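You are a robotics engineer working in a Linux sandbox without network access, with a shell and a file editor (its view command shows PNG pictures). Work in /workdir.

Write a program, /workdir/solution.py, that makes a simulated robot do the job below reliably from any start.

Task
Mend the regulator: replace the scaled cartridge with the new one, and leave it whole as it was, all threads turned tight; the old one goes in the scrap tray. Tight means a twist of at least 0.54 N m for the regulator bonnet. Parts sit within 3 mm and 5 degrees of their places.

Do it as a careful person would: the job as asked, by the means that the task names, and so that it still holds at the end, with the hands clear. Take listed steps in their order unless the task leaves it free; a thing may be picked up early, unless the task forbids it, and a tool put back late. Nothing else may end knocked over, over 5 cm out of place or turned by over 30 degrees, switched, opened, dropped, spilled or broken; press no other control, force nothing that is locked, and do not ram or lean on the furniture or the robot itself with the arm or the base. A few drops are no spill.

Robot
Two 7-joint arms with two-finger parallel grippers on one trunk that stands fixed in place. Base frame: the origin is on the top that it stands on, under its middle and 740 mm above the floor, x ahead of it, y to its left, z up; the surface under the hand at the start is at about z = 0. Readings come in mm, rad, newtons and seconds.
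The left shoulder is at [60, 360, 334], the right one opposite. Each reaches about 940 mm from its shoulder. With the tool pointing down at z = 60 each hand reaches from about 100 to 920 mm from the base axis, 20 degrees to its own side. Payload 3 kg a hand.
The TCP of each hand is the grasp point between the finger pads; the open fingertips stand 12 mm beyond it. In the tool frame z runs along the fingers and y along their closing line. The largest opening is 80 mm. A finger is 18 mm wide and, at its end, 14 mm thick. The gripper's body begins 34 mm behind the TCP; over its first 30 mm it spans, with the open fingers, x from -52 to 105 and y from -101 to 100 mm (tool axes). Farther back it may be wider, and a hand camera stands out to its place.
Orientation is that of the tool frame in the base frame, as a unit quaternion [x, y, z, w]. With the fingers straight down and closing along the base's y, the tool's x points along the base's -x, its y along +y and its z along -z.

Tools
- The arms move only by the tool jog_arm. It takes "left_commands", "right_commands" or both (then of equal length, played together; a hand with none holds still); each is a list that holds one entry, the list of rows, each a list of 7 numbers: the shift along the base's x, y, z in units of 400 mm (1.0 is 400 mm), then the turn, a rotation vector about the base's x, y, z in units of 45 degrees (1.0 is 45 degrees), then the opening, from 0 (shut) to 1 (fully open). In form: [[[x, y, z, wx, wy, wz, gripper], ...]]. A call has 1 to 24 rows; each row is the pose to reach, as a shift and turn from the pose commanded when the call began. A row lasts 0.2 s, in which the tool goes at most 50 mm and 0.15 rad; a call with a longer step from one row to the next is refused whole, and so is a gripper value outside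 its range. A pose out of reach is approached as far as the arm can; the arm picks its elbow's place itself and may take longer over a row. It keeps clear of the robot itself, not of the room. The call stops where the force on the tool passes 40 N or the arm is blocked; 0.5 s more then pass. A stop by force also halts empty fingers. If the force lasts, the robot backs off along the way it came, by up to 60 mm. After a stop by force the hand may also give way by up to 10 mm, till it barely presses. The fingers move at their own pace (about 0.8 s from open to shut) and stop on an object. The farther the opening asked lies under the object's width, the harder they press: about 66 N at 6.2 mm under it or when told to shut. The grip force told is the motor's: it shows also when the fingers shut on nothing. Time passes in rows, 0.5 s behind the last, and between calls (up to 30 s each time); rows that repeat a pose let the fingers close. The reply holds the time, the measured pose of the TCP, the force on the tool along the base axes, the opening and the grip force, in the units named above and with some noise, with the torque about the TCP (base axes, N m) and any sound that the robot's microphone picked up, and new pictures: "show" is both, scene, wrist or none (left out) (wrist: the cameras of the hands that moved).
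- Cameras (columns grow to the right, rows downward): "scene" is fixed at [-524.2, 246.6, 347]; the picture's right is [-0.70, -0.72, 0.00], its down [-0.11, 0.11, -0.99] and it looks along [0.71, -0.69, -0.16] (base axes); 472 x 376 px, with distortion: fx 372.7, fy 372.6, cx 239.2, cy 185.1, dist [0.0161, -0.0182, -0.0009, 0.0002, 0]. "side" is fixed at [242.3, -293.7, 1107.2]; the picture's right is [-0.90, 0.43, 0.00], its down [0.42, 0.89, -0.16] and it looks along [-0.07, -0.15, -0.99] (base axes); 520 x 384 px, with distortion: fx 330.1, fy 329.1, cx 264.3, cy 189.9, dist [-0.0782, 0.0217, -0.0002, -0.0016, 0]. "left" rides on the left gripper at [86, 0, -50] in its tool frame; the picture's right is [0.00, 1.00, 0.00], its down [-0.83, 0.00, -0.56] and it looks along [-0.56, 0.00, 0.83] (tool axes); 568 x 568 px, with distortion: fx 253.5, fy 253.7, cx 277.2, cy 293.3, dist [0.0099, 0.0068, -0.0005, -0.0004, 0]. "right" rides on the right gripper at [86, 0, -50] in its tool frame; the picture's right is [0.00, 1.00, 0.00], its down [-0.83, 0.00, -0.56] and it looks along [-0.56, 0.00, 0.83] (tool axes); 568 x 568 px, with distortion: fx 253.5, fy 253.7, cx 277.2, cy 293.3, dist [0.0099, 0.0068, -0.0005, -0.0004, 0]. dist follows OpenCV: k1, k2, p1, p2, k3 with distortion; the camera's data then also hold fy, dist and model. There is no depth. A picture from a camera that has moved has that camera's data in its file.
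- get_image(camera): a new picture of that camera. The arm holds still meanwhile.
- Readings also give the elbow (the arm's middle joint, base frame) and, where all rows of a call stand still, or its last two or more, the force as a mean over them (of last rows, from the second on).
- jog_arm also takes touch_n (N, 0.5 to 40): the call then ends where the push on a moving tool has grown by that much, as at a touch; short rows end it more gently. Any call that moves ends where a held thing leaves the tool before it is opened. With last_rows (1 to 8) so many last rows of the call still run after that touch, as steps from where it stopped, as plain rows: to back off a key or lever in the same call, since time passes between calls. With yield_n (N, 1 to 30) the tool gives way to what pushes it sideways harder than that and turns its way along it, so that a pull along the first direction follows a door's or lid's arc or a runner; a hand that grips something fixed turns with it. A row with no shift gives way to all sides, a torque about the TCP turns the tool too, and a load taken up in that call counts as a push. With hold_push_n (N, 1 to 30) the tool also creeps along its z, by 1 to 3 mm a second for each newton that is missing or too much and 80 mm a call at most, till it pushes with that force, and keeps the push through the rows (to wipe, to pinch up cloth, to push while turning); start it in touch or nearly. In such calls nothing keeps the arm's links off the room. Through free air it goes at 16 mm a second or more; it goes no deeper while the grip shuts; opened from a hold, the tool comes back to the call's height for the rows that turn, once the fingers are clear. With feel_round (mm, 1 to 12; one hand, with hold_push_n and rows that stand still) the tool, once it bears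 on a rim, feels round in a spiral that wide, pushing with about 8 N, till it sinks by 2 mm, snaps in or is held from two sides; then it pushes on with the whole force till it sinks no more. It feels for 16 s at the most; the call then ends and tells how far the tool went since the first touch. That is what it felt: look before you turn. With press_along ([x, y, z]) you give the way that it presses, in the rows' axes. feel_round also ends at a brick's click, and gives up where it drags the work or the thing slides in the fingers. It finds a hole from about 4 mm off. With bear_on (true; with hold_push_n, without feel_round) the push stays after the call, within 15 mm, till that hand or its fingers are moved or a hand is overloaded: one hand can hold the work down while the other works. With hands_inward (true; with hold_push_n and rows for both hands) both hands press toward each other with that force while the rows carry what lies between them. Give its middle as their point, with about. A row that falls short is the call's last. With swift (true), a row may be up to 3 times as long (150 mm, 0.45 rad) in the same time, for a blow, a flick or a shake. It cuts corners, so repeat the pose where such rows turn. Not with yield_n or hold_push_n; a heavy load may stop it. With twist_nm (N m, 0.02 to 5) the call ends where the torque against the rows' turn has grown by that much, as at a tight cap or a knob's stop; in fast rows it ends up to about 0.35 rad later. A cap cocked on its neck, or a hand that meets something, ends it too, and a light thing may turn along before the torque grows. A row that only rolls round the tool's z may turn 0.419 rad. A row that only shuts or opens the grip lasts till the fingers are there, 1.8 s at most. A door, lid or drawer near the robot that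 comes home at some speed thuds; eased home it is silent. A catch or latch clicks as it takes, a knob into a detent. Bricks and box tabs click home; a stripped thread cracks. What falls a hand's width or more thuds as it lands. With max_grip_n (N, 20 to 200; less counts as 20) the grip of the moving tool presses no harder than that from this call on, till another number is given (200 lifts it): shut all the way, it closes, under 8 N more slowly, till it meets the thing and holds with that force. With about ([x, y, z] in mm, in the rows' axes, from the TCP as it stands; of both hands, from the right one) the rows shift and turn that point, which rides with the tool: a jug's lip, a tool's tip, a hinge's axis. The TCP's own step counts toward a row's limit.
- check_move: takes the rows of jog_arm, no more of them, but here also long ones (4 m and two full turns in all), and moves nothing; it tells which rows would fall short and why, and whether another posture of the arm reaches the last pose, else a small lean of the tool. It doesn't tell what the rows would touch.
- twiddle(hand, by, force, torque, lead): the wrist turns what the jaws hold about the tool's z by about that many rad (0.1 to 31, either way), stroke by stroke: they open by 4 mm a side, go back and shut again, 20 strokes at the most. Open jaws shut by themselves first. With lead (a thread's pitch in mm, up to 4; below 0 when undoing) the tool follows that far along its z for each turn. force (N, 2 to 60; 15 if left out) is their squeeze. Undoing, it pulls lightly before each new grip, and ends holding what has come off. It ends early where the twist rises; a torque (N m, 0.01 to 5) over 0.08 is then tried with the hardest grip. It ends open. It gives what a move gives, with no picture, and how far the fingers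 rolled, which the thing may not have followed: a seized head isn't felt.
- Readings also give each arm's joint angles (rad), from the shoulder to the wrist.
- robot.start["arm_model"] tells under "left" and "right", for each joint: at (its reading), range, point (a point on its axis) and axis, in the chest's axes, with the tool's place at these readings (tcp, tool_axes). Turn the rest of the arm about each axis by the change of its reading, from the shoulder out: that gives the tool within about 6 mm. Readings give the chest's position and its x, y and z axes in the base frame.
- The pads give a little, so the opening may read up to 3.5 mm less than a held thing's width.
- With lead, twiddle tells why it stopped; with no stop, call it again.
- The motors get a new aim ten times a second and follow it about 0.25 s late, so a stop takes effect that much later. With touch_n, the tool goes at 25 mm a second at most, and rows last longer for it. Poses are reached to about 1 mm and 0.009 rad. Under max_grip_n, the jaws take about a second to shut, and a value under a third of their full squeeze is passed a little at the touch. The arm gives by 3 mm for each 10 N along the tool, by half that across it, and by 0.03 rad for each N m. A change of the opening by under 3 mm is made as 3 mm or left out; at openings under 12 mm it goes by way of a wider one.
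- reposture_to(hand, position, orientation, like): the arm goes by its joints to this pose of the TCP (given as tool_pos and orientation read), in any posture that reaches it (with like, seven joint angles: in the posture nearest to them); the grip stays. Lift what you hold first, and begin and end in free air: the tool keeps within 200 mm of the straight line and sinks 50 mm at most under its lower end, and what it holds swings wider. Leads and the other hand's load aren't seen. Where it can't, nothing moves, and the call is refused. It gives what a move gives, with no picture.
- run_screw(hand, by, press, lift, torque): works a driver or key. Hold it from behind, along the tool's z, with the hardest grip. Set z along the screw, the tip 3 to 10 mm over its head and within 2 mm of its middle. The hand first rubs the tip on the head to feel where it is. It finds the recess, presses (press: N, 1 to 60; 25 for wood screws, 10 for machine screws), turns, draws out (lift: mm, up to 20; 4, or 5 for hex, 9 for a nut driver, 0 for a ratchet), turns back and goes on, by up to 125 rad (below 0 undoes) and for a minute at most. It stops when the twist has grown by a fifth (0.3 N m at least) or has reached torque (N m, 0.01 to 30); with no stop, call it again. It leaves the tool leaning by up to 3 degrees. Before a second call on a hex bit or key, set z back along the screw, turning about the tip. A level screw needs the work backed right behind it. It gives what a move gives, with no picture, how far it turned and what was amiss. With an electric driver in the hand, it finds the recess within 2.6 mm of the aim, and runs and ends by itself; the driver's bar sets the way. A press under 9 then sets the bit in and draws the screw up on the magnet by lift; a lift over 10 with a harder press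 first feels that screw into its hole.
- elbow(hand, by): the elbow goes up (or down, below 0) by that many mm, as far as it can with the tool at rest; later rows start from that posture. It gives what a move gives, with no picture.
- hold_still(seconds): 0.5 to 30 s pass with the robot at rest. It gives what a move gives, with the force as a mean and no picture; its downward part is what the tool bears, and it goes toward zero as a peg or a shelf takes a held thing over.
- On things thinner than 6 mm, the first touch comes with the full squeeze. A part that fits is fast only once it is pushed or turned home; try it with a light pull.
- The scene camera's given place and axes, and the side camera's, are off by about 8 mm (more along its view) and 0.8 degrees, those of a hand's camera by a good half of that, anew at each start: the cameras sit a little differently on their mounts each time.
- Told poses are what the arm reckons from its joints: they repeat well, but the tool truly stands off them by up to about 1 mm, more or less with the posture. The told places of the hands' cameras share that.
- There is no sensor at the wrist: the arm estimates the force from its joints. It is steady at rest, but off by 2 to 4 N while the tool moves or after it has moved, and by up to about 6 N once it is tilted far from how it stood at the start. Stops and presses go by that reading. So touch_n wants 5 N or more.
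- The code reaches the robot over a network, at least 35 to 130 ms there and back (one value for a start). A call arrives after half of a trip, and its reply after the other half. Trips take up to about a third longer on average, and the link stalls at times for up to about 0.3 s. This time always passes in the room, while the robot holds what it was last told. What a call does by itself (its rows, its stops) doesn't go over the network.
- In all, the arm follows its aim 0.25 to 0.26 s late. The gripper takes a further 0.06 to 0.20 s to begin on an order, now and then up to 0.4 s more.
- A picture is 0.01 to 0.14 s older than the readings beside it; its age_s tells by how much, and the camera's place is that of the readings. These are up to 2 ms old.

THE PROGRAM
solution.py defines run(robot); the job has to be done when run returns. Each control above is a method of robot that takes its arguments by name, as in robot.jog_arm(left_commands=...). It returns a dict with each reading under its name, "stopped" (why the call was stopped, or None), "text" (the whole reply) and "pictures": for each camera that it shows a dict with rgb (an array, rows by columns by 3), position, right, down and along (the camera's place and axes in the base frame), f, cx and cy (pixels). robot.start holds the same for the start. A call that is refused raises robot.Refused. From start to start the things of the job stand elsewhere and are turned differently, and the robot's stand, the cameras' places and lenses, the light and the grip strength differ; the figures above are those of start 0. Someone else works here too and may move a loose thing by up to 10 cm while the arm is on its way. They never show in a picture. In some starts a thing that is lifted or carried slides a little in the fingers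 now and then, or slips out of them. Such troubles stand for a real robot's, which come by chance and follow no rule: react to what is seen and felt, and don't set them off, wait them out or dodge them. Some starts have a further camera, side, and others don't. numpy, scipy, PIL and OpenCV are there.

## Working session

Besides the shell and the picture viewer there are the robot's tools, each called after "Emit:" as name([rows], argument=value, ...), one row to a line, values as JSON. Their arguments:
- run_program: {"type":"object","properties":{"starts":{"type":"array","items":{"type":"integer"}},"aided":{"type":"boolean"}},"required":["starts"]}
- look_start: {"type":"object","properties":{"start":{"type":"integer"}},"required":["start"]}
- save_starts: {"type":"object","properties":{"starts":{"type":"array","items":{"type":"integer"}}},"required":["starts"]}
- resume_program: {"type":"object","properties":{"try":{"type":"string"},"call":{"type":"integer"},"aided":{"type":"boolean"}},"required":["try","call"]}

Start 0 reads:
clock: 0.0
left_tool_pos: [478.8, -77.8, 357.5]
left_orientation: [-0.001, 1.0, 0.0, 0.0]
left_force: [0.0, 0.0, 0.0]
left_ft_torque: [0.0, 0.0, 0.0]
left_finger_gap: 80.0
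left_finger_force: 0.2
left_joint angles: [0.079, 0.22, 0.792, 1.796, -0.168, 1.196, 0.922]
left_elbow: [180.0, 292.0, 630.0]
right_tool_pos: [298.7, -423.0, 331.9]
right_orientation: [0.0, 1.0, 0.0, 0.0]
right_force: [0.0, 0.0, 0.0]
right_ft_torque: [0.0, 0.0, 0.0]
right_finger_gap: 80.0
right_finger_force: 0.0
right_joint angles: [0.091, -1.094, -0.302, 2.883, -0.276, 1.342, 0.012]
right_elbow: [-181.0, -406.9, 548.9]
chest position: [-0.1, -0.1, 333.9]
chest axes: [[1.0, 0.0004, 0.0], [-0.0004, 1.0, 0.0], [0.0, 0.0, 1.0]]
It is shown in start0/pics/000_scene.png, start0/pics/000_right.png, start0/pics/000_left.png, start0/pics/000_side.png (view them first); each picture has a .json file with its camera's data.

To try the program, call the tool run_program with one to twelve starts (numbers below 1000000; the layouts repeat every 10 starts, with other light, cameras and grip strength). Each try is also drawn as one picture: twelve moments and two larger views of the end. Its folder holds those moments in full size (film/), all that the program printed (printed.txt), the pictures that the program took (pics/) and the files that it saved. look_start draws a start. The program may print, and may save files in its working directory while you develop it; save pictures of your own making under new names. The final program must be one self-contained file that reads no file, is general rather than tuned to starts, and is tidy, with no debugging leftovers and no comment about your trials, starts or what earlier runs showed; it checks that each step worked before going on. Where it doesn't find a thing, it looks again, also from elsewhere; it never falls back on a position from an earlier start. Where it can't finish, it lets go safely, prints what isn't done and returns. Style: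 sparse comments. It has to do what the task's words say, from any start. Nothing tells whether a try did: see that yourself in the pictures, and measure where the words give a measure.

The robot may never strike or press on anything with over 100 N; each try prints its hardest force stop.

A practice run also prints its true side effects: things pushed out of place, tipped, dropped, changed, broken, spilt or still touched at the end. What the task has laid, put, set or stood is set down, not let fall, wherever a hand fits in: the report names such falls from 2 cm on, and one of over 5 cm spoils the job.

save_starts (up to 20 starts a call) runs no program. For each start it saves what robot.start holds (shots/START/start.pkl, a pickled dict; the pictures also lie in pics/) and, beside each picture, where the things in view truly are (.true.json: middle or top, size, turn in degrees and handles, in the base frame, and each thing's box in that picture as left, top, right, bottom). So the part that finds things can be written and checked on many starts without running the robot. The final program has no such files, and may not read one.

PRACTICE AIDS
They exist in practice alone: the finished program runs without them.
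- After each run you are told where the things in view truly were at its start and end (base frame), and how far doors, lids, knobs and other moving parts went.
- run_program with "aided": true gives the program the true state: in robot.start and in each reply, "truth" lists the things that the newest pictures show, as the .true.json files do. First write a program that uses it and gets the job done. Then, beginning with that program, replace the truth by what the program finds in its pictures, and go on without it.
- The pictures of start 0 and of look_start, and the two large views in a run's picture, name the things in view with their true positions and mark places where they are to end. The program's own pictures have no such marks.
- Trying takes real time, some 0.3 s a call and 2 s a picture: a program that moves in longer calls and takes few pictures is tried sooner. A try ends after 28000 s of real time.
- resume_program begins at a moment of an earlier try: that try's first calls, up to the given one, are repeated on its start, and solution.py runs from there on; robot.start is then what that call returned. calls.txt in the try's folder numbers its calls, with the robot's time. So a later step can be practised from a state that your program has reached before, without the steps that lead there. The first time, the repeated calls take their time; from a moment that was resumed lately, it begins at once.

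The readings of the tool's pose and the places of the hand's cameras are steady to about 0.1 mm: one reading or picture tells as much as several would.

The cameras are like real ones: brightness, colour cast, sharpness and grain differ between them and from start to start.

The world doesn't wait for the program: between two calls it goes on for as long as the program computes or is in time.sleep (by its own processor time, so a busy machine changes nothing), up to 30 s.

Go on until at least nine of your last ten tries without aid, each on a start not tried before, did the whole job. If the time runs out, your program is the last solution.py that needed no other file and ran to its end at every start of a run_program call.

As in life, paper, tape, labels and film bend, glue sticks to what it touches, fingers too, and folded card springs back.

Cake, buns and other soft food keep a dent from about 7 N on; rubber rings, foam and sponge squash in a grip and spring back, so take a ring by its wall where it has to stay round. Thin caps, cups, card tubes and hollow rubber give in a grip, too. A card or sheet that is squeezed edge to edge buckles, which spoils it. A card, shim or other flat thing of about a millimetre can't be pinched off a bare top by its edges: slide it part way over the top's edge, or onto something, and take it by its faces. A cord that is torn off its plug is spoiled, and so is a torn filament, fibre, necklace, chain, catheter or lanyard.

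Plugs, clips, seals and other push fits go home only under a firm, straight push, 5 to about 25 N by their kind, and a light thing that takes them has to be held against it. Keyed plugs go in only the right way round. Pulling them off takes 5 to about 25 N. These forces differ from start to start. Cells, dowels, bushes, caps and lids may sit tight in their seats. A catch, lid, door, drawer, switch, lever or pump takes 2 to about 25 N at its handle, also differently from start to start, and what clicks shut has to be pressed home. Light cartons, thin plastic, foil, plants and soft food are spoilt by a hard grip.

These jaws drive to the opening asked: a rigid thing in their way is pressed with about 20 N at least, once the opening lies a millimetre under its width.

```bash
cd /workdir; ls -laR . | head -50; for f in start0/pics/*.json; do echo $f; cat $f; echo; done; nproc; free -g; python3 -c "import cv2, scipy, numpy; print(cv2.__version__, scipy.__version__, numpy.__version__)"
```

```text
.:
total 16
drwxr-xr-x  4 agent agent 4096 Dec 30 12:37 .
drwxr-xr-x 22 root  root  4096 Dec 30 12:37 ..
drwxr-xr-x  2 agent agent 4096 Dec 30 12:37 pics
drwxr-xr-x  3 agent agent 4096 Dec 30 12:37 start0

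./pics:
total 8
drwxr-xr-x 2 agent agent 4096 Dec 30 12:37 .
drwxr-xr-x 4 agent agent 4096 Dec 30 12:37 ..

./start0:
total 12
drwxr-xr-x 3 agent agent 4096 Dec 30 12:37 .
drwxr-xr-x 4 agent agent 4096 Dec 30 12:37 ..
drwxr-xr-x 2 agent agent 4096 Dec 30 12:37 pics

./start0/pics:
total 1456
drwxr-xr-x 2 agent agent   4096 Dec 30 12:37 .
drwxr-xr-x 3 agent agent   4096 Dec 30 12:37 ..
-rw-r--r-- 1 agent agent    271 Jan  1  1970 000_left.json
-rw-r--r-- 1 agent agent 431806 Jan  1  1970 000_left.png
-rw-r--r-- 1 agent agent    273 Jan  1  1970 000_right.json
-rw-r--r-- 1 agent agent 485992 Jan  1  1970 000_right.png
-rw-r--r-- 1 agent agent    275 Jan  1  1970 000_scene.json
-rw-r--r-- 1 agent agent 277657 Jan  1  1970 000_scene.png
-rw-r--r-- 1 agent agent    276 Jan  1  1970 000_side.json
-rw-r--r-- 1 agent agent 263727 Jan  1  1970 000_side.png
start0/pics/000_left.json
{"position": [394.0, -78.4, 408.2], "right": [-0.0027, 1.0, 0.0009], "down": [0.8273, 0.0017, 0.5617], "along": [0.5617, 0.0022, -0.8273], "f": 253.5, "cx": 277.2, "cy": 293.3, "fy": 253.7, "dist": [0.0099, 0.0068, -0.0005, -0.0004, 0], "model": "radial", "age_s": 0.024}
start0/pics/000_right.json
{"position": [212.4, -422.1, 382.3], "right": [-0.0006, 1.0, 0.0014], "down": [0.8276, -0.0002, 0.5613], "along": [0.5613, 0.0015, -0.8276], "f": 253.5, "cx": 277.2, "cy": 293.3, "fy": 253.7, "dist": [0.0099, 0.0068, -0.0005, -0.0004, 0], "model": "radial", "age_s": 0.036}
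start0/pics/000_scene.json
{"position": [-524.2, 246.6, 347.0], "right": [-0.6989, -0.7152, 0.0], "down": [-0.1115, 0.1089, -0.9878], "along": [0.7065, -0.6903, -0.1558], "f": 372.7, "cx": 239.2, "cy": 185.1, "fy": 372.6, "dist": [0.0161, -0.0182, -0.0009, 0.0002, 0], "model": "radial", "age_s": 0.11}
start0/pics/000_side.json
{"position": [242.3, -293.7, 1107.2], "right": [-0.9036, 0.4285, 0.0], "down": [0.4227, 0.8913, -0.164], "along": [-0.0703, -0.1482, -0.9865], "f": 330.1, "cx": 264.3, "cy": 189.9, "fy": 329.1, "dist": [-0.0782, 0.0217, -0.0002, -0.0016, 0], "model": "radial", "age_s": 0.085}
2
               total        used        free      shared  buff/cache   available
Mem:               3           0           3           0           0           3
Swap:              0           0           0
4.12.0 1.16.1 2.3.5
```

View /workdir/start0/pics/000_scene.png

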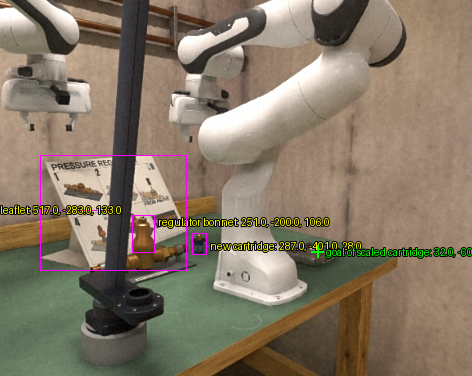

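View /workdir/start0/pics/000_right.png

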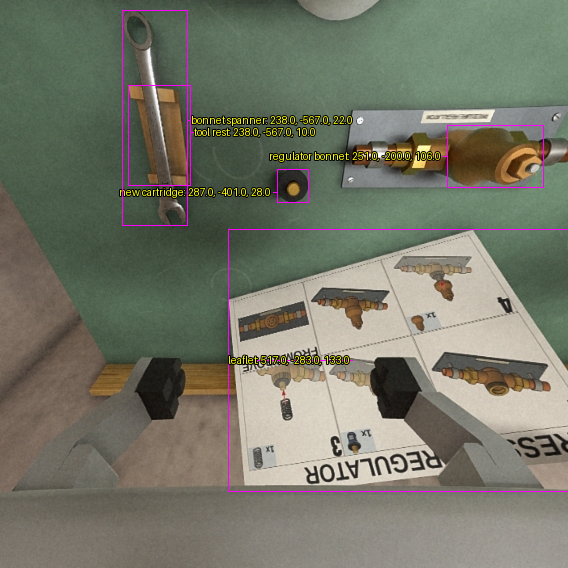

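View /workdir/start0/pics/000_left.png

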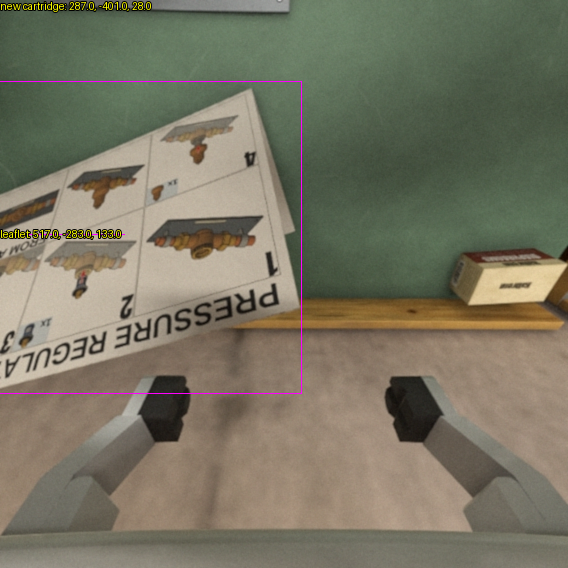

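View /workdir/start0/pics/000_side.png

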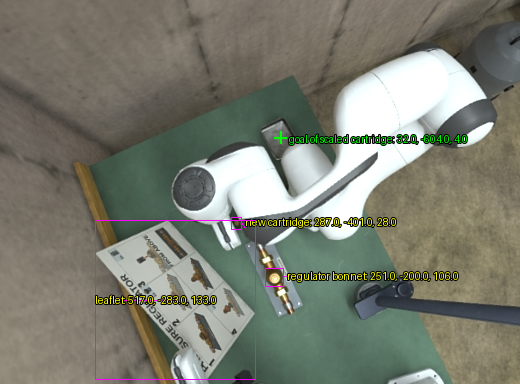

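Emit:
save_starts(starts=[0,1,2,3,4,5,6,7,8,9,10,11,12,13,14,15,16,17,18,19])

```text
shots/0: start.pkl, pics/000_scene.true.json, pics/000_right.true.json, pics/000_left.true.json, pics/000_side.true.json
shots/1: start.pkl, pics/000_scene.true.json, pics/000_right.true.json, pics/000_left.true.json, pics/000_side.true.json
shots/2: start.pkl, pics/000_scene.true.json, pics/000_right.true.json, pics/000_left.true.json, pics/000_side.true.json
shots/3: start.pkl, pics/000_scene.true.json, pics/000_right.true.json, pics/000_left.true.json, pics/000_side.true.json
shots/4: start.pkl, pics/000_scene.true.json, pics/000_right.true.json, pics/000_left.true.json, pics/000_side.true.json
shots/5: start.pkl, pics/000_scene.true.json, pics/000_right.true.json, pics/000_left.true.json, pics/000_side.true.json
shots/6: start.pkl, pics/000_scene.true.json, pics/000_right.true.json, pics/000_left.true.json, pics/000_side.true.json
shots/7: start.pkl, pics/000_scene.true.json, pics/000_right.true.json, pics/000_left.true.json, pics/000_side.true.json
shots/8: start.pkl, pics/000_scene.true.json, pics/000_right.true.json, pics/000_left.true.json, pics/000_side.true.json
shots/9: start.pkl, pics/000_scene.true.json, pics/000_right.true.json, pics/000_left.true.json, pics/000_side.true.json
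shots/10: start.pkl, pics/000_scene.true.json, pics/000_right.true.json, pics/000_left.true.json, pics/000_side.true.json
shots/11: start.pkl, pics/000_scene.true.json, pics/000_right.true.json, pics/000_left.true.json, pics/000_side.true.json
shots/12: start.pkl, pics/000_scene.true.json, pics/000_right.true.json, pics/000_left.true.json, pics/000_side.true.json
shots/13: start.pkl, pics/000_scene.true.json, pics/000_right.true.json, pics/000_left.true.json, pics/000_side.true.json
shots/14: start.pkl, pics/000_scene.true.json, pics/000_right.true.json, pics/000_left.true.json, pics/000_side.true.json
shots/15: start.pkl, pics/000_scene.true.json, pics/000_right.true.json, pics/000_left.true.json, pics/000_side.true.json
shots/16: start.pkl, pics/000_scene.true.json, pics/000_right.true.json, pics/000_left.true.json, pics/000_side.true.json
shots/17: start.pkl, pics/000_scene.true.json, pics/000_right.true.json, pics/000_left.true.json, pics/000_side.true.json
shots/18: start.pkl, pics/000_scene.true.json, pics/000_right.true.json, pics/000_left.true.json, pics/000_side.true.json
shots/19: start.pkl, pics/000_scene.true.json, pics/000_right.true.json, pics/000_left.true.json, pics/000_side.true.json
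```

```bash
cd /workdir; ls -la shots/0 shots/0/pics; for f in shots/0/pics/*.true.json; do echo $f; cat $f; echo; done; python3 -c "
import pickle
d=pickle.load(open('shots/0/start.pkl','rb'))
for k,v in d.items():
    if k=='pictures':
        for c,p in v.items(): print(c,{a:(b if a!='rgb' else b.shape) for a,b in p.items()})
    else: print(k,repr(v))
"
```

```text
shots/0:
total 3016
drwxr-xr-x  3 agent agent    4096 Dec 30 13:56 .
drwxr-xr-x 22 agent agent    4096 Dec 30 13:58 ..
drwxr-xr-x  2 agent agent    4096 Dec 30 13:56 pics
-rw-r--r--  1 agent agent 3072690 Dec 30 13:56 start.pkl

shots/0/pics:
total 1540
drwxr-xr-x 2 agent agent   4096 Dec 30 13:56 .
drwxr-xr-x 3 agent agent   4096 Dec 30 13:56 ..
-rw-r--r-- 1 agent agent    271 Jan  1  1970 000_left.json
-rw-r--r-- 1 agent agent 457211 Jan  1  1970 000_left.png
-rw-r--r-- 1 agent agent    910 Jan  1  1970 000_left.true.json
-rw-r--r-- 1 agent agent    273 Jan  1  1970 000_right.json
-rw-r--r-- 1 agent agent 513792 Jan  1  1970 000_right.png
-rw-r--r-- 1 agent agent    998 Jan  1  1970 000_right.true.json
-rw-r--r-- 1 agent agent    275 Jan  1  1970 000_scene.json
-rw-r--r-- 1 agent agent 287446 Jan  1  1970 000_scene.png
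-rw-r--r-- 1 agent agent    941 Jan  1  1970 000_scene.true.json
-rw-r--r-- 1 agent agent    276 Jan  1  1970 000_side.json
-rw-r--r-- 1 agent agent 267041 Jan  1  1970 000_side.png
-rw-r--r-- 1 agent agent    941 Jan  1  1970 000_side.true.json
shots/0/pics/000_left.true.json
{"time_s": 0.0, "things": [{"name": "new cartridge", "centre": [287.0, -401.0, 28.0], "size": [40.0, 40.0, 56.0], "yaw": -56.0, "tilt": 0, "foot_top_z": [0.0, 56.0], "box": [-31, -15, -15, 7]}, {"name": "regulator bonnet", "centre": [251.0, -200.0, 106.0], "size": [54.0, 54.0, 82.0], "yaw": -90.0, "tilt": 0, "foot_top_z": [65.0, 147.0]}, {"name": "scrap tray", "top": [32.0, -604.0, 4.0], "size": [120.0, 90.0], "yaw": -87.0}, {"name": "bonnet spanner", "centre": [238.0, -567.0, 22.0], "size": [213.0, 38.0, 10.0], "yaw": -3.0, "tilt": 2, "foot_top_z": [17.0, 28.0], "handles": [[239.0, -568.0, 22.0]]}, {"name": "leaflet", "centre": [517.0, -283.0, 133.0], "size": [420.0, 193.0, 265.0], "yaw": -71.0, "tilt": 0, "foot_top_z": [0.0, 265.0], "box": [-23, 81, 301, 393]}, {"name": "tool rest", "centre": [238.0, -567.0, 10.0], "size": [102.0, 50.0, 20.0], "yaw": -3.0, "tilt": 0, "foot_top_z": [0.0, 20.0]}]}
shots/0/pics/000_right.true.json
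{"time_s": 0.0, "things": [{"name": "new cartridge", "centre": [287.0, -401.0, 28.0], "size": [40.0, 40.0, 56.0], "yaw": -56.0, "tilt": 0, "foot_top_z": [0.0, 56.0], "box": [277, 169, 308, 202]}, {"name": "regulator bonnet", "centre": [251.0, -200.0, 106.0], "size": [54.0, 54.0, 82.0], "yaw": -90.0, "tilt": 0, "foot_top_z": [65.0, 147.0], "box": [447, 125, 543, 187]}, {"name": "scrap tray", "top": [32.0, -604.0, 4.0], "size": [120.0, 90.0], "yaw": -87.0}, {"name": "bonnet spanner", "centre": [238.0, -567.0, 22.0], "size": [213.0, 38.0, 10.0], "yaw": -3.0, "tilt": 2, "foot_top_z": [17.0, 28.0], "handles": [[239.0, -568.0, 22.0]], "box": [122, 10, 187, 225]}, {"name": "leaflet", "centre": [517.0, -283.0, 133.0], "size": [420.0, 193.0, 265.0], "yaw": -71.0, "tilt": 0, "foot_top_z": [0.0, 265.0], "box": [228, 229, 576, 491]}, {"name": "tool rest", "centre": [238.0, -567.0, 10.0], "size": [102.0, 50.0, 20.0], "yaw": -3.0, "tilt": 0, "foot_top_z": [0.0, 20.0], "box": [128, 85, 190, 185]}]}
shots/0/pics/000_scene.true.json
{"time_s": 0.0, "things": [{"name": "new cartridge", "centre": [287.0, -401.0, 28.0], "size": [40.0, 40.0, 56.0], "yaw": -56.0, "tilt": 0, "foot_top_z": [0.0, 56.0], "box": [192, 233, 206, 254]}, {"name": "regulator bonnet", "centre": [251.0, -200.0, 106.0], "size": [54.0, 54.0, 82.0], "yaw": -90.0, "tilt": 0, "foot_top_z": [65.0, 147.0], "box": [132, 215, 154, 252]}, {"name": "scrap tray", "top": [32.0, -604.0, 4.0], "size": [120.0, 90.0], "yaw": -87.0}, {"name": "bonnet spanner", "centre": [238.0, -567.0, 22.0], "size": [213.0, 38.0, 10.0], "yaw": -3.0, "tilt": 2, "foot_top_z": [17.0, 28.0], "handles": [[239.0, -568.0, 22.0]]}, {"name": "leaflet", "centre": [517.0, -283.0, 133.0], "size": [420.0, 193.0, 265.0], "yaw": -71.0, "tilt": 0, "foot_top_z": [0.0, 265.0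], "box": [40, 155, 186, 270]}, {"name": "tool rest", "centre": [238.0, -567.0, 10.0], "size": [102.0, 50.0, 20.0], "yaw": -3.0, "tilt": 0, "foot_top_z": [0.0, 20.0]}]}
shots/0/pics/000_side.true.json
{"time_s": 0.0, "things": [{"name": "new cartridge", "centre": [287.0, -401.0, 28.0], "size": [40.0, 40.0, 56.0], "yaw": -56.0, "tilt": 0, "foot_top_z": [0.0, 56.0], "box": [231, 217, 241, 229]}, {"name": "regulator bonnet", "centre": [251.0, -200.0, 106.0], "size": [54.0, 54.0, 82.0], "yaw": -90.0, "tilt": 0, "foot_top_z": [65.0, 147.0], "box": [265, 268, 283, 286]}, {"name": "scrap tray", "top": [32.0, -604.0, 4.0], "size": [120.0, 90.0], "yaw": -87.0}, {"name": "bonnet spanner", "centre": [238.0, -567.0, 22.0], "size": [213.0, 38.0, 10.0], "yaw": -3.0, "tilt": 2, "foot_top_z": [17.0, 28.0], "handles": [[239.0, -568.0, 22.0]]}, {"name": "leaflet", "centre": [517.0, -283.0, 133.0], "size": [420.0, 193.0, 265.0], "yaw": -71.0, "tilt": 0, "foot_top_z": [0.0, 265.0], "box": [95, 220, 255, 379]}, {"name": "tool rest", "centre": [238.0, -567.0, 10.0], "size": [102.0, 50.0, 20.0], "yaw": -3.0, "tilt": 0, "foot_top_z": [0.0, 20.0]}]}
stopped None
text 'clock: 0.0\nleft_tool_pos: [478.8, -77.8, 357.5]\nleft_orientation: [-0.001, 1.0, 0.0, 0.0]\nleft_force: [0.0, 0.0, 0.0]\nleft_ft_torque: [0.0, 0.0, 0.0]\nleft_finger_gap: 80.0\nleft_finger_force: 0.2\nleft_joint angles: [0.079, 0.22, 0.792, 1.796, -0.168, 1.196, 0.922]\nleft_elbow: [180.0, 292.0, 630.0]\nright_tool_pos: [298.7, -423.0, 331.9]\nright_orientation: [0.0, 1.0, 0.0, 0.0]\nright_force: [0.0, 0.0, 0.0]\nright_ft_torque: [0.0, 0.0, 0.0]\nright_finger_gap: 80.0\nright_finger_force: 0.0\nright_joint angles: [0.091, -1.094, -0.302, 2.883, -0.276, 1.342, 0.012]\nright_elbow: [-181.0, -406.9, 548.9]\nchest position: [-0.1, -0.1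, 333.9]\nchest axes: [[1.0, 0.0004, 0.0], [-0.0004, 1.0, 0.0], [0.0, 0.0, 1.0]]'
clock 0.0
left_tool_pos [478.8, -77.8, 357.5]
left_orientation [-0.001, 1.0, 0.0, 0.0]
left_force [0.0, 0.0, 0.0]
left_ft_torque [0.0, 0.0, 0.0]
left_finger_gap 80.0
left_finger_force 0.2
left_joint angles [0.079, 0.22, 0.792, 1.796, -0.168, 1.196, 0.922]
left_elbow [180.0, 292.0, 630.0]
right_tool_pos [298.7, -423.0, 331.9]
right_orientation [0.0, 1.0, 0.0, 0.0]
right_force [0.0, 0.0, 0.0]
right_ft_torque [0.0, 0.0, 0.0]
right_finger_gap 80.0
right_finger_force 0.0
right_joint angles [0.091, -1.094, -0.302, 2.883, -0.276, 1.342, 0.012]
right_elbow [-181.0, -406.9, 548.9]
chest position [-0.1, -0.1, 333.9]
chest axes [[1.0, 0.0004, 0.0], [-0.0004, 1.0, 0.0], [0.0, 0.0, 1.0]]
scene {'position': array([-524.2,  246.6,  347. ]), 'right': array([-0.6989, -0.7152,  0.    ]), 'down': array([-0.1115,  0.1089, -0.9878]), 'along': array([ 0.7065, -0.6903, -0.1558]), 'f': 372.7, 'cx': 239.2, 'cy': 185.1, 'fy': 372.6, 'dist': array([ 0.0161, -0.0182, -0.0009,  0.0002,  0.    ]), 'model': 'radial', 'age_s': 0.11, 'rgb': (376, 472, 3)}
right {'position': array([ 212.4, -422.1,  382.3]), 'right': array([-6.0e-04,  1.0e+00,  1.4e-03]), 'down': array([ 8.276e-01, -2.000e-04,  5.613e-01]), 'along': array([ 0.5613,  0.0015, -0.8276]), 'f': 253.5, 'cx': 277.2, 'cy': 293.3, 'fy': 253.7, 'dist': array([ 0.0099,  0.0068, -0.0005, -0.0004,  0.    ]), 'model': 'radial', 'age_s': 0.036, 'rgb': (568, 568, 3)}
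left {'position': array([394. , -78.4, 408.2]), 'right': array([-2.7e-03,  1.0e+00,  9.0e-04]), 'down': array([0.8273, 0.0017, 0.5617]), 'along': array([ 0.5617,  0.0022, -0.8273]), 'f': 253.5, 'cx': 277.2, 'cy': 293.3, 'fy': 253.7, 'dist': array([ 0.0099,  0.0068, -0.0005, -0.0004,  0.    ]), 'model': 'radial', 'age_s': 0.024, 'rgb': (568, 568, 3)}
side {'position': array([ 242.3, -293.7, 1107.2]), 'right': array([-0.9036,  0.4285,  0.    ]), 'down': array([ 0.4227,  0.8913, -0.164 ]), 'along': array([-0.0703, -0.1482, -0.9865]), 'f': 330.1, 'cx': 264.3, 'cy': 189.9, 'fy': 329.1, 'dist': array([-0.0782,  0.0217, -0.0002, -0.0016,  0.    ]), 'model': 'radial', 'age_s': 0.085, 'rgb': (384, 520, 3)}
arm_model {'left': {'at': [0.07802, 0.21956, 0.79255, 1.79612, -0.1672, 1.1952, 0.92188], 'range': [[-2.86234, 2.86234], [-1.72788, 1.72788], [-2.86234, 2.86234], [0.10472, 3.03687], [-2.86234, 2.86234], [-0.57596, 3.12414], [-3.64774, 2.07694]], 'point': [[60.0, 360.0, 0.0], [60.0, 360.0, 0.0], [128.6, 354.6, 308.5], [180.4, 291.7, 295.8], [425.7, -8.1, 230.6], [425.7, -8.1, 230.6], [478.9, -78.1, 123.5]], 'axis': [[0.0, 0.0, -1.0], [0.078, 0.997, 0.0], [-0.2171, 0.017, -0.976], [0.7477, 0.6457, -0.1551], [-0.5632, 0.7403, 0.3671], [0.7958, 0.6056, -0.0003], [0.0003, 0.0, 1.0]], 'slides': [False, False, False, False, False, False, False], 'tcp': [478.9, -78.1, 23.5], 'tool_axes': [[-1.0, -0.0016, 0.0003], [-0.0016, 1.0, 0.0], [-0.0003, 0.0, -1.0]]}, 'right': {'at': [0.09093, -1.09362, -0.30281, 2.88328, -0.27524, 1.34216, 0.01257], 'range': [[-2.86234, 2.86234], [-1.72788, 1.72788], [-2.86234, 2.86234], [0.10472, 3.03687], [-2.86234, 2.86234], [-0.57596, 3.12414], [-3.64774, 2.07694]], 'point': [[60.0, -360.0, 0.0], [60.0, -360.0, 0.0], [-219.6, -385.5, 145.1], [-181.3, -406.7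, 215.1], [210.9, -424.2, 205.1], [210.9, -424.2, 205.1], [298.8, -423.1, 98.0]], 'axis': [[0.0, 0.0, 1.0], [-0.0907, 0.9959, 0.0], [-0.8847, -0.0806, 0.4592], [0.0498, 0.963, 0.2649], [0.9737, 0.0122, -0.2274], [-0.0125, 0.9999, 0.0003], [-0.0008, 0.0003, -1.0]], 'slides': [False, False, False, False, False, False, False], 'tcp': [298.8, -423.0, -2.0], 'tool_axes': [[-1.0, 0.0001, 0.0008], [0.0001, 1.0, 0.0003], [-0.0008, 0.0003, -1.0]]}}
```

```bash
cd /workdir; python3 -c "
import pickle,json,glob
for s in range(20):
    d=pickle.load(open(f'shots/{s}/start.pkl','rb'))
    print('==',s,'L',d['left_tool_pos'],d['left_orientation'],'R',d['right_tool_pos'],d['right_orientation'],'chest',d['chest position'],d['chest axes'][0], list(d['pictures']), d['pictures']['right']['rgb'].shape, d['pictures']['right']['f'])
    t=json.load(open(f'shots/{s}/pics/000_right.true.json'))
    for th in t['things']:
        print('   ',th['name'],th.get('centre',th.get('top')),th['size'],th['yaw'],th.get('tilt'),th.get('foot_top_z'))
"
mkdir -p view; python3 -c "
import cv2,numpy as np
for cam in ['right','left','scene','side']:
    ims=[]
    for s in range(10):
        im=cv2.imread(f'shots/{s}/pics/000_{cam}.png')
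        if im is None: im=np.zeros((400,400,3),np.uint8)
        h,w=im.shape[:2]
        im=cv2.resize(im,(480,int(480*h/w)))
        c=np.zeros((480,480,3),np.uint8); c[:min(480,im.shape[0])]=im[:480]
        cv2.putText(c,str(s),(5,25),0,0.9,(0,255,255),2)
        ims.append(c)
    ims+= [np.zeros_like(ims[0])]*2
    cv2.imwrite(f'view/m_{cam}.png',np.vstack([np.hstack(ims[i*4:i*4+4]) for i in range(3)]))
"
```

```text
== 0 L [478.8, -77.8, 357.5] [-0.001, 1.0, 0.0, 0.0] R [298.7, -423.0, 331.9] [0.0, 1.0, 0.0, 0.0] chest [-0.1, -0.1, 333.9] [1.0, 0.0004, 0.0] ['scene', 'right', 'left', 'side'] (568, 568, 3) 253.5
    new cartridge [287.0, -401.0, 28.0] [40.0, 40.0, 56.0] -56.0 0 [0.0, 56.0]
    regulator bonnet [251.0, -200.0, 106.0] [54.0, 54.0, 82.0] -90.0 0 [65.0, 147.0]
    scrap tray [32.0, -604.0, 4.0] [120.0, 90.0] -87.0 None None
    bonnet spanner [238.0, -567.0, 22.0] [213.0, 38.0, 10.0] -3.0 2 [17.0, 28.0]
    leaflet [517.0, -283.0, 133.0] [420.0, 193.0, 265.0] -71.0 0 [0.0, 265.0]
    tool rest [238.0, -567.0, 10.0] [102.0, 50.0, 20.0] -3.0 0 [0.0, 20.0]
== 1 L [535.1, -93.0, 324.2] [-0.001, 1.0, 0.0, 0.0] R [362.4, -552.2, 431.1] [0.0, 1.0, 0.0, 0.0] chest [-0.1, -0.2, 333.8] [1.0, 0.0004, 0.0] ['scene', 'right', 'left', 'side'] (568, 568, 3) 253.5
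    new cartridge [194.0, -94.0, 28.0] [40.0, 40.0, 56.0] -177.0 0 [0.0, 56.0]
    regulator bonnet [301.0, -150.0, 106.0] [54.0, 54.0, 82.0] -90.0 0 [65.0, 147.0]
    scrap tray [115.0, -646.0, 4.0] [120.0, 90.0] -89.0 None None
    leaflet [561.0, -161.0, 133.0] [420.0, 193.0, 265.0] -75.0 0 [0.0, 265.0]
    bonnet spanner [289.0, -384.0, 22.0] [213.0, 38.0, 10.0] 15.0 2 [17.0, 28.0]
== 2 L [482.6, -46.7, 400.0] [0.0, 1.0, 0.0, 0.0] R [405.7, -567.0, 418.0] [0.0, 1.0, 0.0, 0.0] chest [-0.1, -0.1, 334.0] [1.0, 0.0004, 0.0] ['scene', 'right', 'left', 'side'] (568, 568, 3) 253.5
    new cartridge [148.0, -189.0, 28.0] [40.0, 40.0, 56.0] -4.0 0 [0.0, 56.0]
    regulator bonnet [301.0, -200.0, 106.0] [54.0, 54.0, 82.0] -90.0 0 [65.0, 147.0]
    scrap tray [74.0, -704.0, 4.0] [120.0, 90.0] -114.0 None None
    leaflet [495.0, -120.0, 133.0] [420.0, 193.0, 265.0] -80.0 0 [0.0, 265.0]
    bonnet spanner [221.0, -471.0, 22.0] [213.0, 38.0, 10.0] 2.0 2 [17.0, 28.0]
== 3 L [589.6, 376.1, 392.4] [0.0, 1.0, 0.0, 0.0] R [603.2, -133.4, 377.5] [0.0, 1.0, -0.001, 0.0] chest [-0.1, 0.1, 334.1] [1.0, 0.0, 0.0] ['scene', 'right', 'left', 'side'] (568, 568, 3) 253.5
    new cartridge [165.0, 62.0, 28.0] [40.0, 40.0, 56.0] -28.0 0 [0.0, 56.0]
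    regulator bonnet [301.0, 50.0, 106.0] [54.0, 54.0, 82.0] -90.0 0 [65.0, 147.0]
    scrap tray [116.0, -109.0, 4.0] [120.0, 90.0] 89.0 None None
    leaflet [583.0, 70.0, 133.0] [420.0, 193.0, 265.0] -90.0 0 [0.0, 265.0]
    diaphragm box [661.0, 550.0, 30.0] [120.0, 70.0, 60.0] -86.0 0 [0.0, 60.0]
    bonnet spanner [451.0, -310.0, 22.0] [213.0, 38.0, 10.0] 0.0 2 [17.0, 28.0]
    tool rest [451.0, -310.0, 10.0] [102.0, 50.0, 20.0] 0.0 0 [0.0, 20.0]
== 4 L [481.4, -60.8, 368.9] [-0.001, 1.0, 0.0, 0.0] R [296.4, -438.1, 425.3] [-0.001, 1.0, -0.001, 0.0] chest [-0.1, -0.1, 333.9] [1.0, 0.0004, 0.0] ['scene', 'right', 'left', 'side'] (568, 568, 3) 253.5
    new cartridge [382.0, -282.0, 28.0] [40.0, 40.0, 56.0] -160.0 0 [0.0, 56.0]
    regulator bonnet [301.0, -150.0, 106.0] [54.0, 54.0, 82.0] -90.0 0 [65.0, 147.0]
    scrap tray [169.0, -615.0, 4.0] [120.0, 90.0] -129.0 None None
    leaflet [557.0, -92.0, 133.0] [420.0, 193.0, 265.0] -82.0 0 [0.0, 265.0]
    bonnet spanner [320.0, -425.0, 22.0] [213.0, 38.0, 10.0] -20.0 2 [17.0, 28.0]
    tool rest [320.0, -425.0, 10.0] [102.0, 50.0, 20.0] -20.0 0 [0.0, 20.0]
== 5 L [537.5, 351.7, 347.2] [0.0, 1.0, 0.0, 0.0] R [513.0, -55.6, 351.4] [-0.001, 1.0, 0.0, 0.001] chest [0.1, 0.0, 333.8] [1.0, 0.0, 0.0] ['scene', 'right', 'left', 'side'] (568, 568, 3) 253.5
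    new cartridge [358.0, -70.0, 28.0] [40.0, 40.0, 56.0] 161.0 0 [0.0, 56.0]
    regulator bonnet [301.0, 150.0, 106.0] [54.0, 54.0, 82.0] -90.0 0 [65.0, 147.0]
    scrap tray [73.0, -172.0, 4.0] [120.0, 90.0] -96.0 None None
    leaflet [506.0, 62.0, 133.0] [420.0, 193.0, 265.0] -90.0 0 [0.0, 265.0]
    bonnet spanner [465.0, -234.0, 22.0] [213.0, 38.0, 10.0] -20.0 2 [17.0, 28.0]
    tool rest [465.0, -234.0, 10.0] [102.0, 50.0, 20.0] -20.0 0 [0.0, 20.0]
== 6 L [477.0, 495.4, 392.3] [-0.001, 1.0, 0.0, 0.001] R [477.2, 87.8, 398.9] [0.0, 1.0, 0.0, 0.0] chest [0.0, -0.2, 334.0] [1.0, 0.0004, 0.0] ['scene', 'right', 'left', 'side'] (568, 568, 3) 253.5
    new cartridge [293.0, 193.0, 28.0] [40.0, 40.0, 56.0] 113.0 0 [0.0, 56.0]
    regulator bonnet [201.0, 150.0, 106.0] [54.0, 54.0, 82.0] -90.0 0 [65.0, 147.0]
    scrap tray [64.0, -172.0, 4.0] [120.0, 90.0] -81.0 None None
    leaflet [518.0, 69.0, 133.0] [420.0, 193.0, 265.0] -91.0 0 [0.0, 265.0]
    diaphragm box [561.0, 650.0, 30.0] [120.0, 70.0, 60.0] -86.0 0 [0.0, 60.0]
== 7 L [502.8, 249.9, 418.6] [0.0, 1.0, 0.0, 0.0] R [481.6, -214.2, 381.6] [0.0, 1.0, 0.0, -0.001] chest [0.2, -0.0, 334.2] [1.0, 0.0, 0.0] ['scene', 'right', 'left', 'side'] (568, 568, 3) 253.5
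    new cartridge [246.0, -85.0, 28.0] [40.0, 40.0, 56.0] -39.0 0 [0.0, 56.0]
    regulator bonnet [99.0, -50.0, 106.0] [54.0, 54.0, 82.0] 90.0 0 [65.0, 147.0]
    scrap tray [346.0, 278.0, 4.0] [120.0, 90.0] 72.0 None None
    scrap tray [346.0, 278.0, 13.0] [130.0, 100.0, 25.0] 72.0 0 [0.0, 25.0]
== 8 L [484.4, -27.2, 409.5] [0.0, 1.0, 0.0, 0.0] R [383.4, -475.9, 332.1] [0.0, 1.0, 0.0, 0.0] chest [0.1, -0.1, 333.9] [1.0, 0.0004, 0.0] ['scene', 'right', 'left', 'side'] (568, 568, 3) 253.5
    new cartridge [270.0, -399.0, 28.0] [40.0, 40.0, 56.0] -41.0 0 [0.0, 56.0]
    regulator bonnet [251.0, -200.0, 106.0] [54.0, 54.0, 82.0] -90.0 0 [65.0, 147.0]
    scrap tray [68.0, -679.0, 4.0] [120.0, 90.0] -69.0 None None
    bonnet spanner [302.0, -494.0, 22.0] [213.0, 38.0, 10.0] 8.0 2 [17.0, 28.0]
    leaflet [460.0, -60.0, 133.0] [420.0, 193.0, 265.0] -69.0 0 [0.0, 265.0]
    tool rest [302.0, -494.0, 10.0] [102.0, 50.0, 20.0] 8.0 0 [0.0, 20.0]
== 9 L [484.5, -33.7, 422.6] [-0.001, 1.0, 0.0, 0.0] R [302.3, -435.9, 384.5] [0.0, 1.0, -0.001, 0.001] chest [0.0, 0.0, 334.0] [1.0, 0.0004, 0.0] ['scene', 'right', 'left', 'side'] (568, 568, 3) 253.5
    new cartridge [266.0, -399.0, 28.0] [40.0, 40.0, 56.0] -122.0 0 [0.0, 56.0]
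    regulator bonnet [251.0, -200.0, 106.0] [54.0, 54.0, 82.0] -90.0 0 [65.0, 147.0]
    scrap tray [-7.0, -605.0, 4.0] [120.0, 90.0] -108.0 None None
    leaflet [502.0, -213.0, 133.0] [420.0, 193.0, 265.0] -97.0 0 [0.0, 265.0]
    bonnet spanner [225.0, -613.0, 22.0] [213.0, 38.0, 10.0] 22.0 2 [17.0, 28.0]
    tool rest [225.0, -613.0, 10.0] [102.0, 50.0, 20.0] 22.0 0 [0.0, 20.0]
== 10 L [561.6, -47.4, 358.5] [0.0, 1.0, 0.0, 0.0] R [394.1, -558.8, 355.2] [-0.001, 1.0, 0.0, 0.0] chest [0.1, -0.1, 333.9] [1.0, 0.0004, 0.0] ['scene', 'right', 'left', 'side'] (568, 568, 3) 253.5
    new cartridge [287.0, -401.0, 28.0] [40.0, 40.0, 56.0] -56.0 0 [0.0, 56.0]
    regulator bonnet [251.0, -200.0, 106.0] [54.0, 54.0, 82.0] -90.0 0 [65.0, 147.0]
    scrap tray [32.0, -604.0, 4.0] [120.0, 90.0] -87.0 None None
    bonnet spanner [238.0, -567.0, 22.0] [213.0, 38.0, 10.0] -3.0 2 [17.0, 28.0]
    leaflet [517.0, -283.0, 133.0] [420.0, 193.0, 265.0] -71.0 0 [0.0, 265.0]
    tool rest [238.0, -567.0, 10.0] [102.0, 50.0, 20.0] -3.0 0 [0.0, 20.0]
== 11 L [583.0, -49.0, 333.8] [0.002, 1.0, 0.001, 0.0] R [425.0, -457.6, 401.0] [0.0, 1.0, 0.0, 0.0] chest [0.0, 0.0, 333.9] [1.0, 0.0004, 0.0] ['scene', 'right', 'left', 'side'] (568, 568, 3) 253.5
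    new cartridge [194.0, -94.0, 28.0] [40.0, 40.0, 56.0] -177.0 0 [0.0, 56.0]
    regulator bonnet [301.0, -150.0, 106.0] [54.0, 54.0, 82.0] -90.0 0 [65.0, 147.0]
    scrap tray [115.0, -646.0, 4.0] [120.0, 90.0] -89.0 None None
    leaflet [561.0, -161.0, 133.0] [420.0, 193.0, 265.0] -75.0 0 [0.0, 265.0]
    bonnet spanner [289.0, -384.0, 22.0] [213.0, 38.0, 10.0] 15.0 2 [17.0, 28.0]
    tool rest [289.0, -384.0, 10.0] [102.0, 50.0, 20.0] 15.0 0 [0.0, 20.0]
== 12 L [527.4, -88.0, 321.6] [0.0, 1.0, 0.0, 0.0] R [349.5, -508.3, 429.5] [-0.001, 1.0, 0.002, -0.001] chest [0.0, -0.1, 334.0] [1.0, 0.0004, 0.0] ['scene', 'right', 'left', 'side'] (568, 568, 3) 253.5
    new cartridge [148.0, -189.0, 28.0] [40.0, 40.0, 56.0] -4.0 0 [0.0, 56.0]
    regulator bonnet [301.0, -200.0, 106.0] [54.0, 54.0, 82.0] -90.0 0 [65.0, 147.0]
    scrap tray [74.0, -704.0, 4.0] [120.0, 90.0] -114.0 None None
    leaflet [495.0, -120.0, 133.0] [420.0, 193.0, 265.0] -80.0 0 [0.0, 265.0]
    bonnet spanner [221.0, -471.0, 22.0] [213.0, 38.0, 10.0] 2.0 2 [17.0, 28.0]
    tool rest [220.0, -471.0, 10.0] [102.0, 50.0, 20.0] 2.0 0 [0.0, 20.0]
== 13 L [499.9, 228.5, 368.6] [0.0, 1.0, 0.0, 0.0] R [581.6, -118.6, 340.3] [0.0, 1.0, 0.0, 0.0] chest [-0.0, 0.0, 334.1] [1.0, 0.0, 0.0] ['scene', 'right', 'left', 'side'] (568, 568, 3) 253.5
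    new cartridge [165.0, 62.0, 28.0] [40.0, 40.0, 56.0] -28.0 0 [0.0, 56.0]
    regulator bonnet [301.0, 50.0, 106.0] [54.0, 54.0, 82.0] -90.0 0 [65.0, 147.0]
    scrap tray [116.0, -109.0, 4.0] [120.0, 90.0] 89.0 None None
    leaflet [583.0, 70.0, 133.0] [420.0, 193.0, 265.0] -90.0 0 [0.0, 265.0]
    bonnet spanner [451.0, -310.0, 22.0] [213.0, 38.0, 10.0] 0.0 2 [17.0, 28.0]
    tool rest [451.0, -310.0, 10.0] [102.0, 50.0, 20.0] 0.0 0 [0.0, 20.0]
== 14 L [524.0, -19.1, 350.2] [0.0, 1.0, 0.0, 0.0] R [352.1, -437.6, 415.8] [0.0, 1.0, 0.0, 0.0] chest [0.1, 0.0, 334.0] [1.0, 0.0004, 0.0] ['scene', 'right', 'left', 'side'] (568, 568, 3) 253.5
    new cartridge [382.0, -282.0, 28.0] [40.0, 40.0, 56.0] -160.0 0 [0.0, 56.0]
    regulator bonnet [301.0, -150.0, 106.0] [54.0, 54.0, 82.0] -90.0 0 [65.0, 147.0]
    scrap tray [169.0, -615.0, 4.0] [120.0, 90.0] -129.0 None None
    leaflet [557.0, -92.0, 133.0] [420.0, 193.0, 265.0] -82.0 0 [0.0, 265.0]
    bonnet spanner [320.0, -425.0, 22.0] [213.0, 38.0, 10.0] -20.0 2 [17.0, 28.0]
    tool rest [320.0, -425.0, 10.0] [102.0, 50.0, 20.0] -20.0 0 [0.0, 20.0]
== 15 L [523.2, 321.2, 351.2] [-0.001, 1.0, 0.0, 0.0] R [512.1, -68.3, 325.2] [0.0, 1.0, 0.0, 0.001] chest [-0.1, -0.0, 333.9] [1.0, 0.0004, 0.0] ['scene', 'right', 'left', 'side'] (568, 568, 3) 253.5
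    new cartridge [358.0, -69.0, 28.0] [40.0, 40.0, 56.0] 161.0 0 [0.0, 56.0]
    regulator bonnet [301.0, 150.0, 106.0] [54.0, 54.0, 82.0] -90.0 0 [65.0, 147.0]
    scrap tray [73.0, -172.0, 4.0] [120.0, 90.0] -96.0 None None
    leaflet [506.0, 63.0, 133.0] [420.0, 193.0, 265.0] -90.0 0 [0.0, 265.0]
    bonnet spanner [465.0, -234.0, 22.0] [213.0, 38.0, 10.0] -20.0 2 [17.0, 28.0]
    tool rest [465.0, -234.0, 10.0] [102.0, 50.0, 20.0] -20.0 0 [0.0, 20.0]
== 16 L [452.7, 482.4, 385.6] [0.0, 1.0, 0.0, 0.0] R [556.6, 64.7, 322.3] [0.001, 1.0, 0.001, 0.0] chest [-0.0, 0.0, 333.9] [1.0, 0.0, 0.0] ['scene', 'right', 'left', 'side'] (568, 568, 3) 253.5
    new cartridge [293.0, 193.0, 28.0] [40.0, 40.0, 56.0] 113.0 0 [0.0, 56.0]
    regulator bonnet [201.0, 150.0, 106.0] [54.0, 54.0, 82.0] -90.0 0 [65.0, 147.0]
    scrap tray [64.0, -172.0, 4.0] [120.0, 90.0] -81.0 None None
    leaflet [518.0, 69.0, 133.0] [420.0, 193.0, 265.0] -91.0 0 [0.0, 265.0]
    diaphragm box [561.0, 650.0, 30.0] [120.0, 70.0, 60.0] -86.0 0 [0.0, 60.0]
== 17 L [587.3, 286.7, 375.4] [0.0, 1.0, 0.0, 0.0] R [601.5, -312.3, 341.0] [0.0, 1.0, 0.0, 0.0] chest [-0.3, -0.1, 334.2] [1.0, 0.0, 0.0] ['scene', 'right', 'left', 'side'] (568, 568, 3) 253.5
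    new cartridge [246.0, -85.0, 28.0] [40.0, 40.0, 56.0] -39.0 0 [0.0, 56.0]
    regulator bonnet [99.0, -50.0, 106.0] [54.0, 54.0, 82.0] 90.0 0 [65.0, 147.0]
    scrap tray [346.0, 278.0, 4.0] [120.0, 90.0] 72.0 None None
    scrap tray [346.0, 278.0, 13.0] [130.0, 100.0, 25.0] 72.0 0 [0.0, 25.0]
== 18 L [477.9, -82.7, 404.6] [0.0, 1.0, 0.0, 0.0] R [322.1, -495.3, 430.8] [-0.001, 1.0, 0.0, 0.0] chest [-0.0, -0.1, 334.1] [1.0, 0.0, 0.0] ['scene', 'right', 'left', 'side'] (568, 568, 3) 253.5
    new cartridge [270.0, -399.0, 28.0] [40.0, 40.0, 56.0] -41.0 0 [0.0, 56.0]
    regulator bonnet [251.0, -200.0, 106.0] [54.0, 54.0, 82.0] -90.0 0 [65.0, 147.0]
    scrap tray [67.0, -679.0, 4.0] [120.0, 90.0] -69.0 None None
    leaflet [460.0, -60.0, 133.0] [420.0, 193.0, 265.0] -69.0 0 [0.0, 265.0]
    bonnet spanner [302.0, -494.0, 22.0] [213.0, 38.0, 10.0] 8.0 2 [17.0, 28.0]
    tool rest [302.0, -494.0, 10.0] [102.0, 50.0, 20.0] 8.0 0 [0.0, 20.0]
== 19 L [485.1, -2.4, 364.7] [0.0, 1.0, 0.0, 0.0] R [315.8, -463.4, 373.5] [0.002, 1.0, 0.001, 0.0] chest [-0.1, -0.1, 333.9] [1.0, 0.0004, 0.0] ['scene', 'right', 'left', 'side'] (568, 568, 3) 253.5
    new cartridge [266.0, -399.0, 28.0] [40.0, 40.0, 56.0] -122.0 0 [0.0, 56.0]
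    regulator bonnet [251.0, -200.0, 106.0] [54.0, 54.0, 82.0] -90.0 0 [65.0, 147.0]
    scrap tray [-7.0, -605.0, 4.0] [120.0, 90.0] -108.0 None None
    leaflet [502.0, -213.0, 133.0] [420.0, 193.0, 265.0] -97.0 0 [0.0, 265.0]
    bonnet spanner [225.0, -613.0, 22.0] [213.0, 38.0, 10.0] 22.0 2 [17.0, 28.0]
    tool rest [225.0, -613.0, 10.0] [102.0, 50.0, 20.0] 22.0 0 [0.0, 20.0]
```

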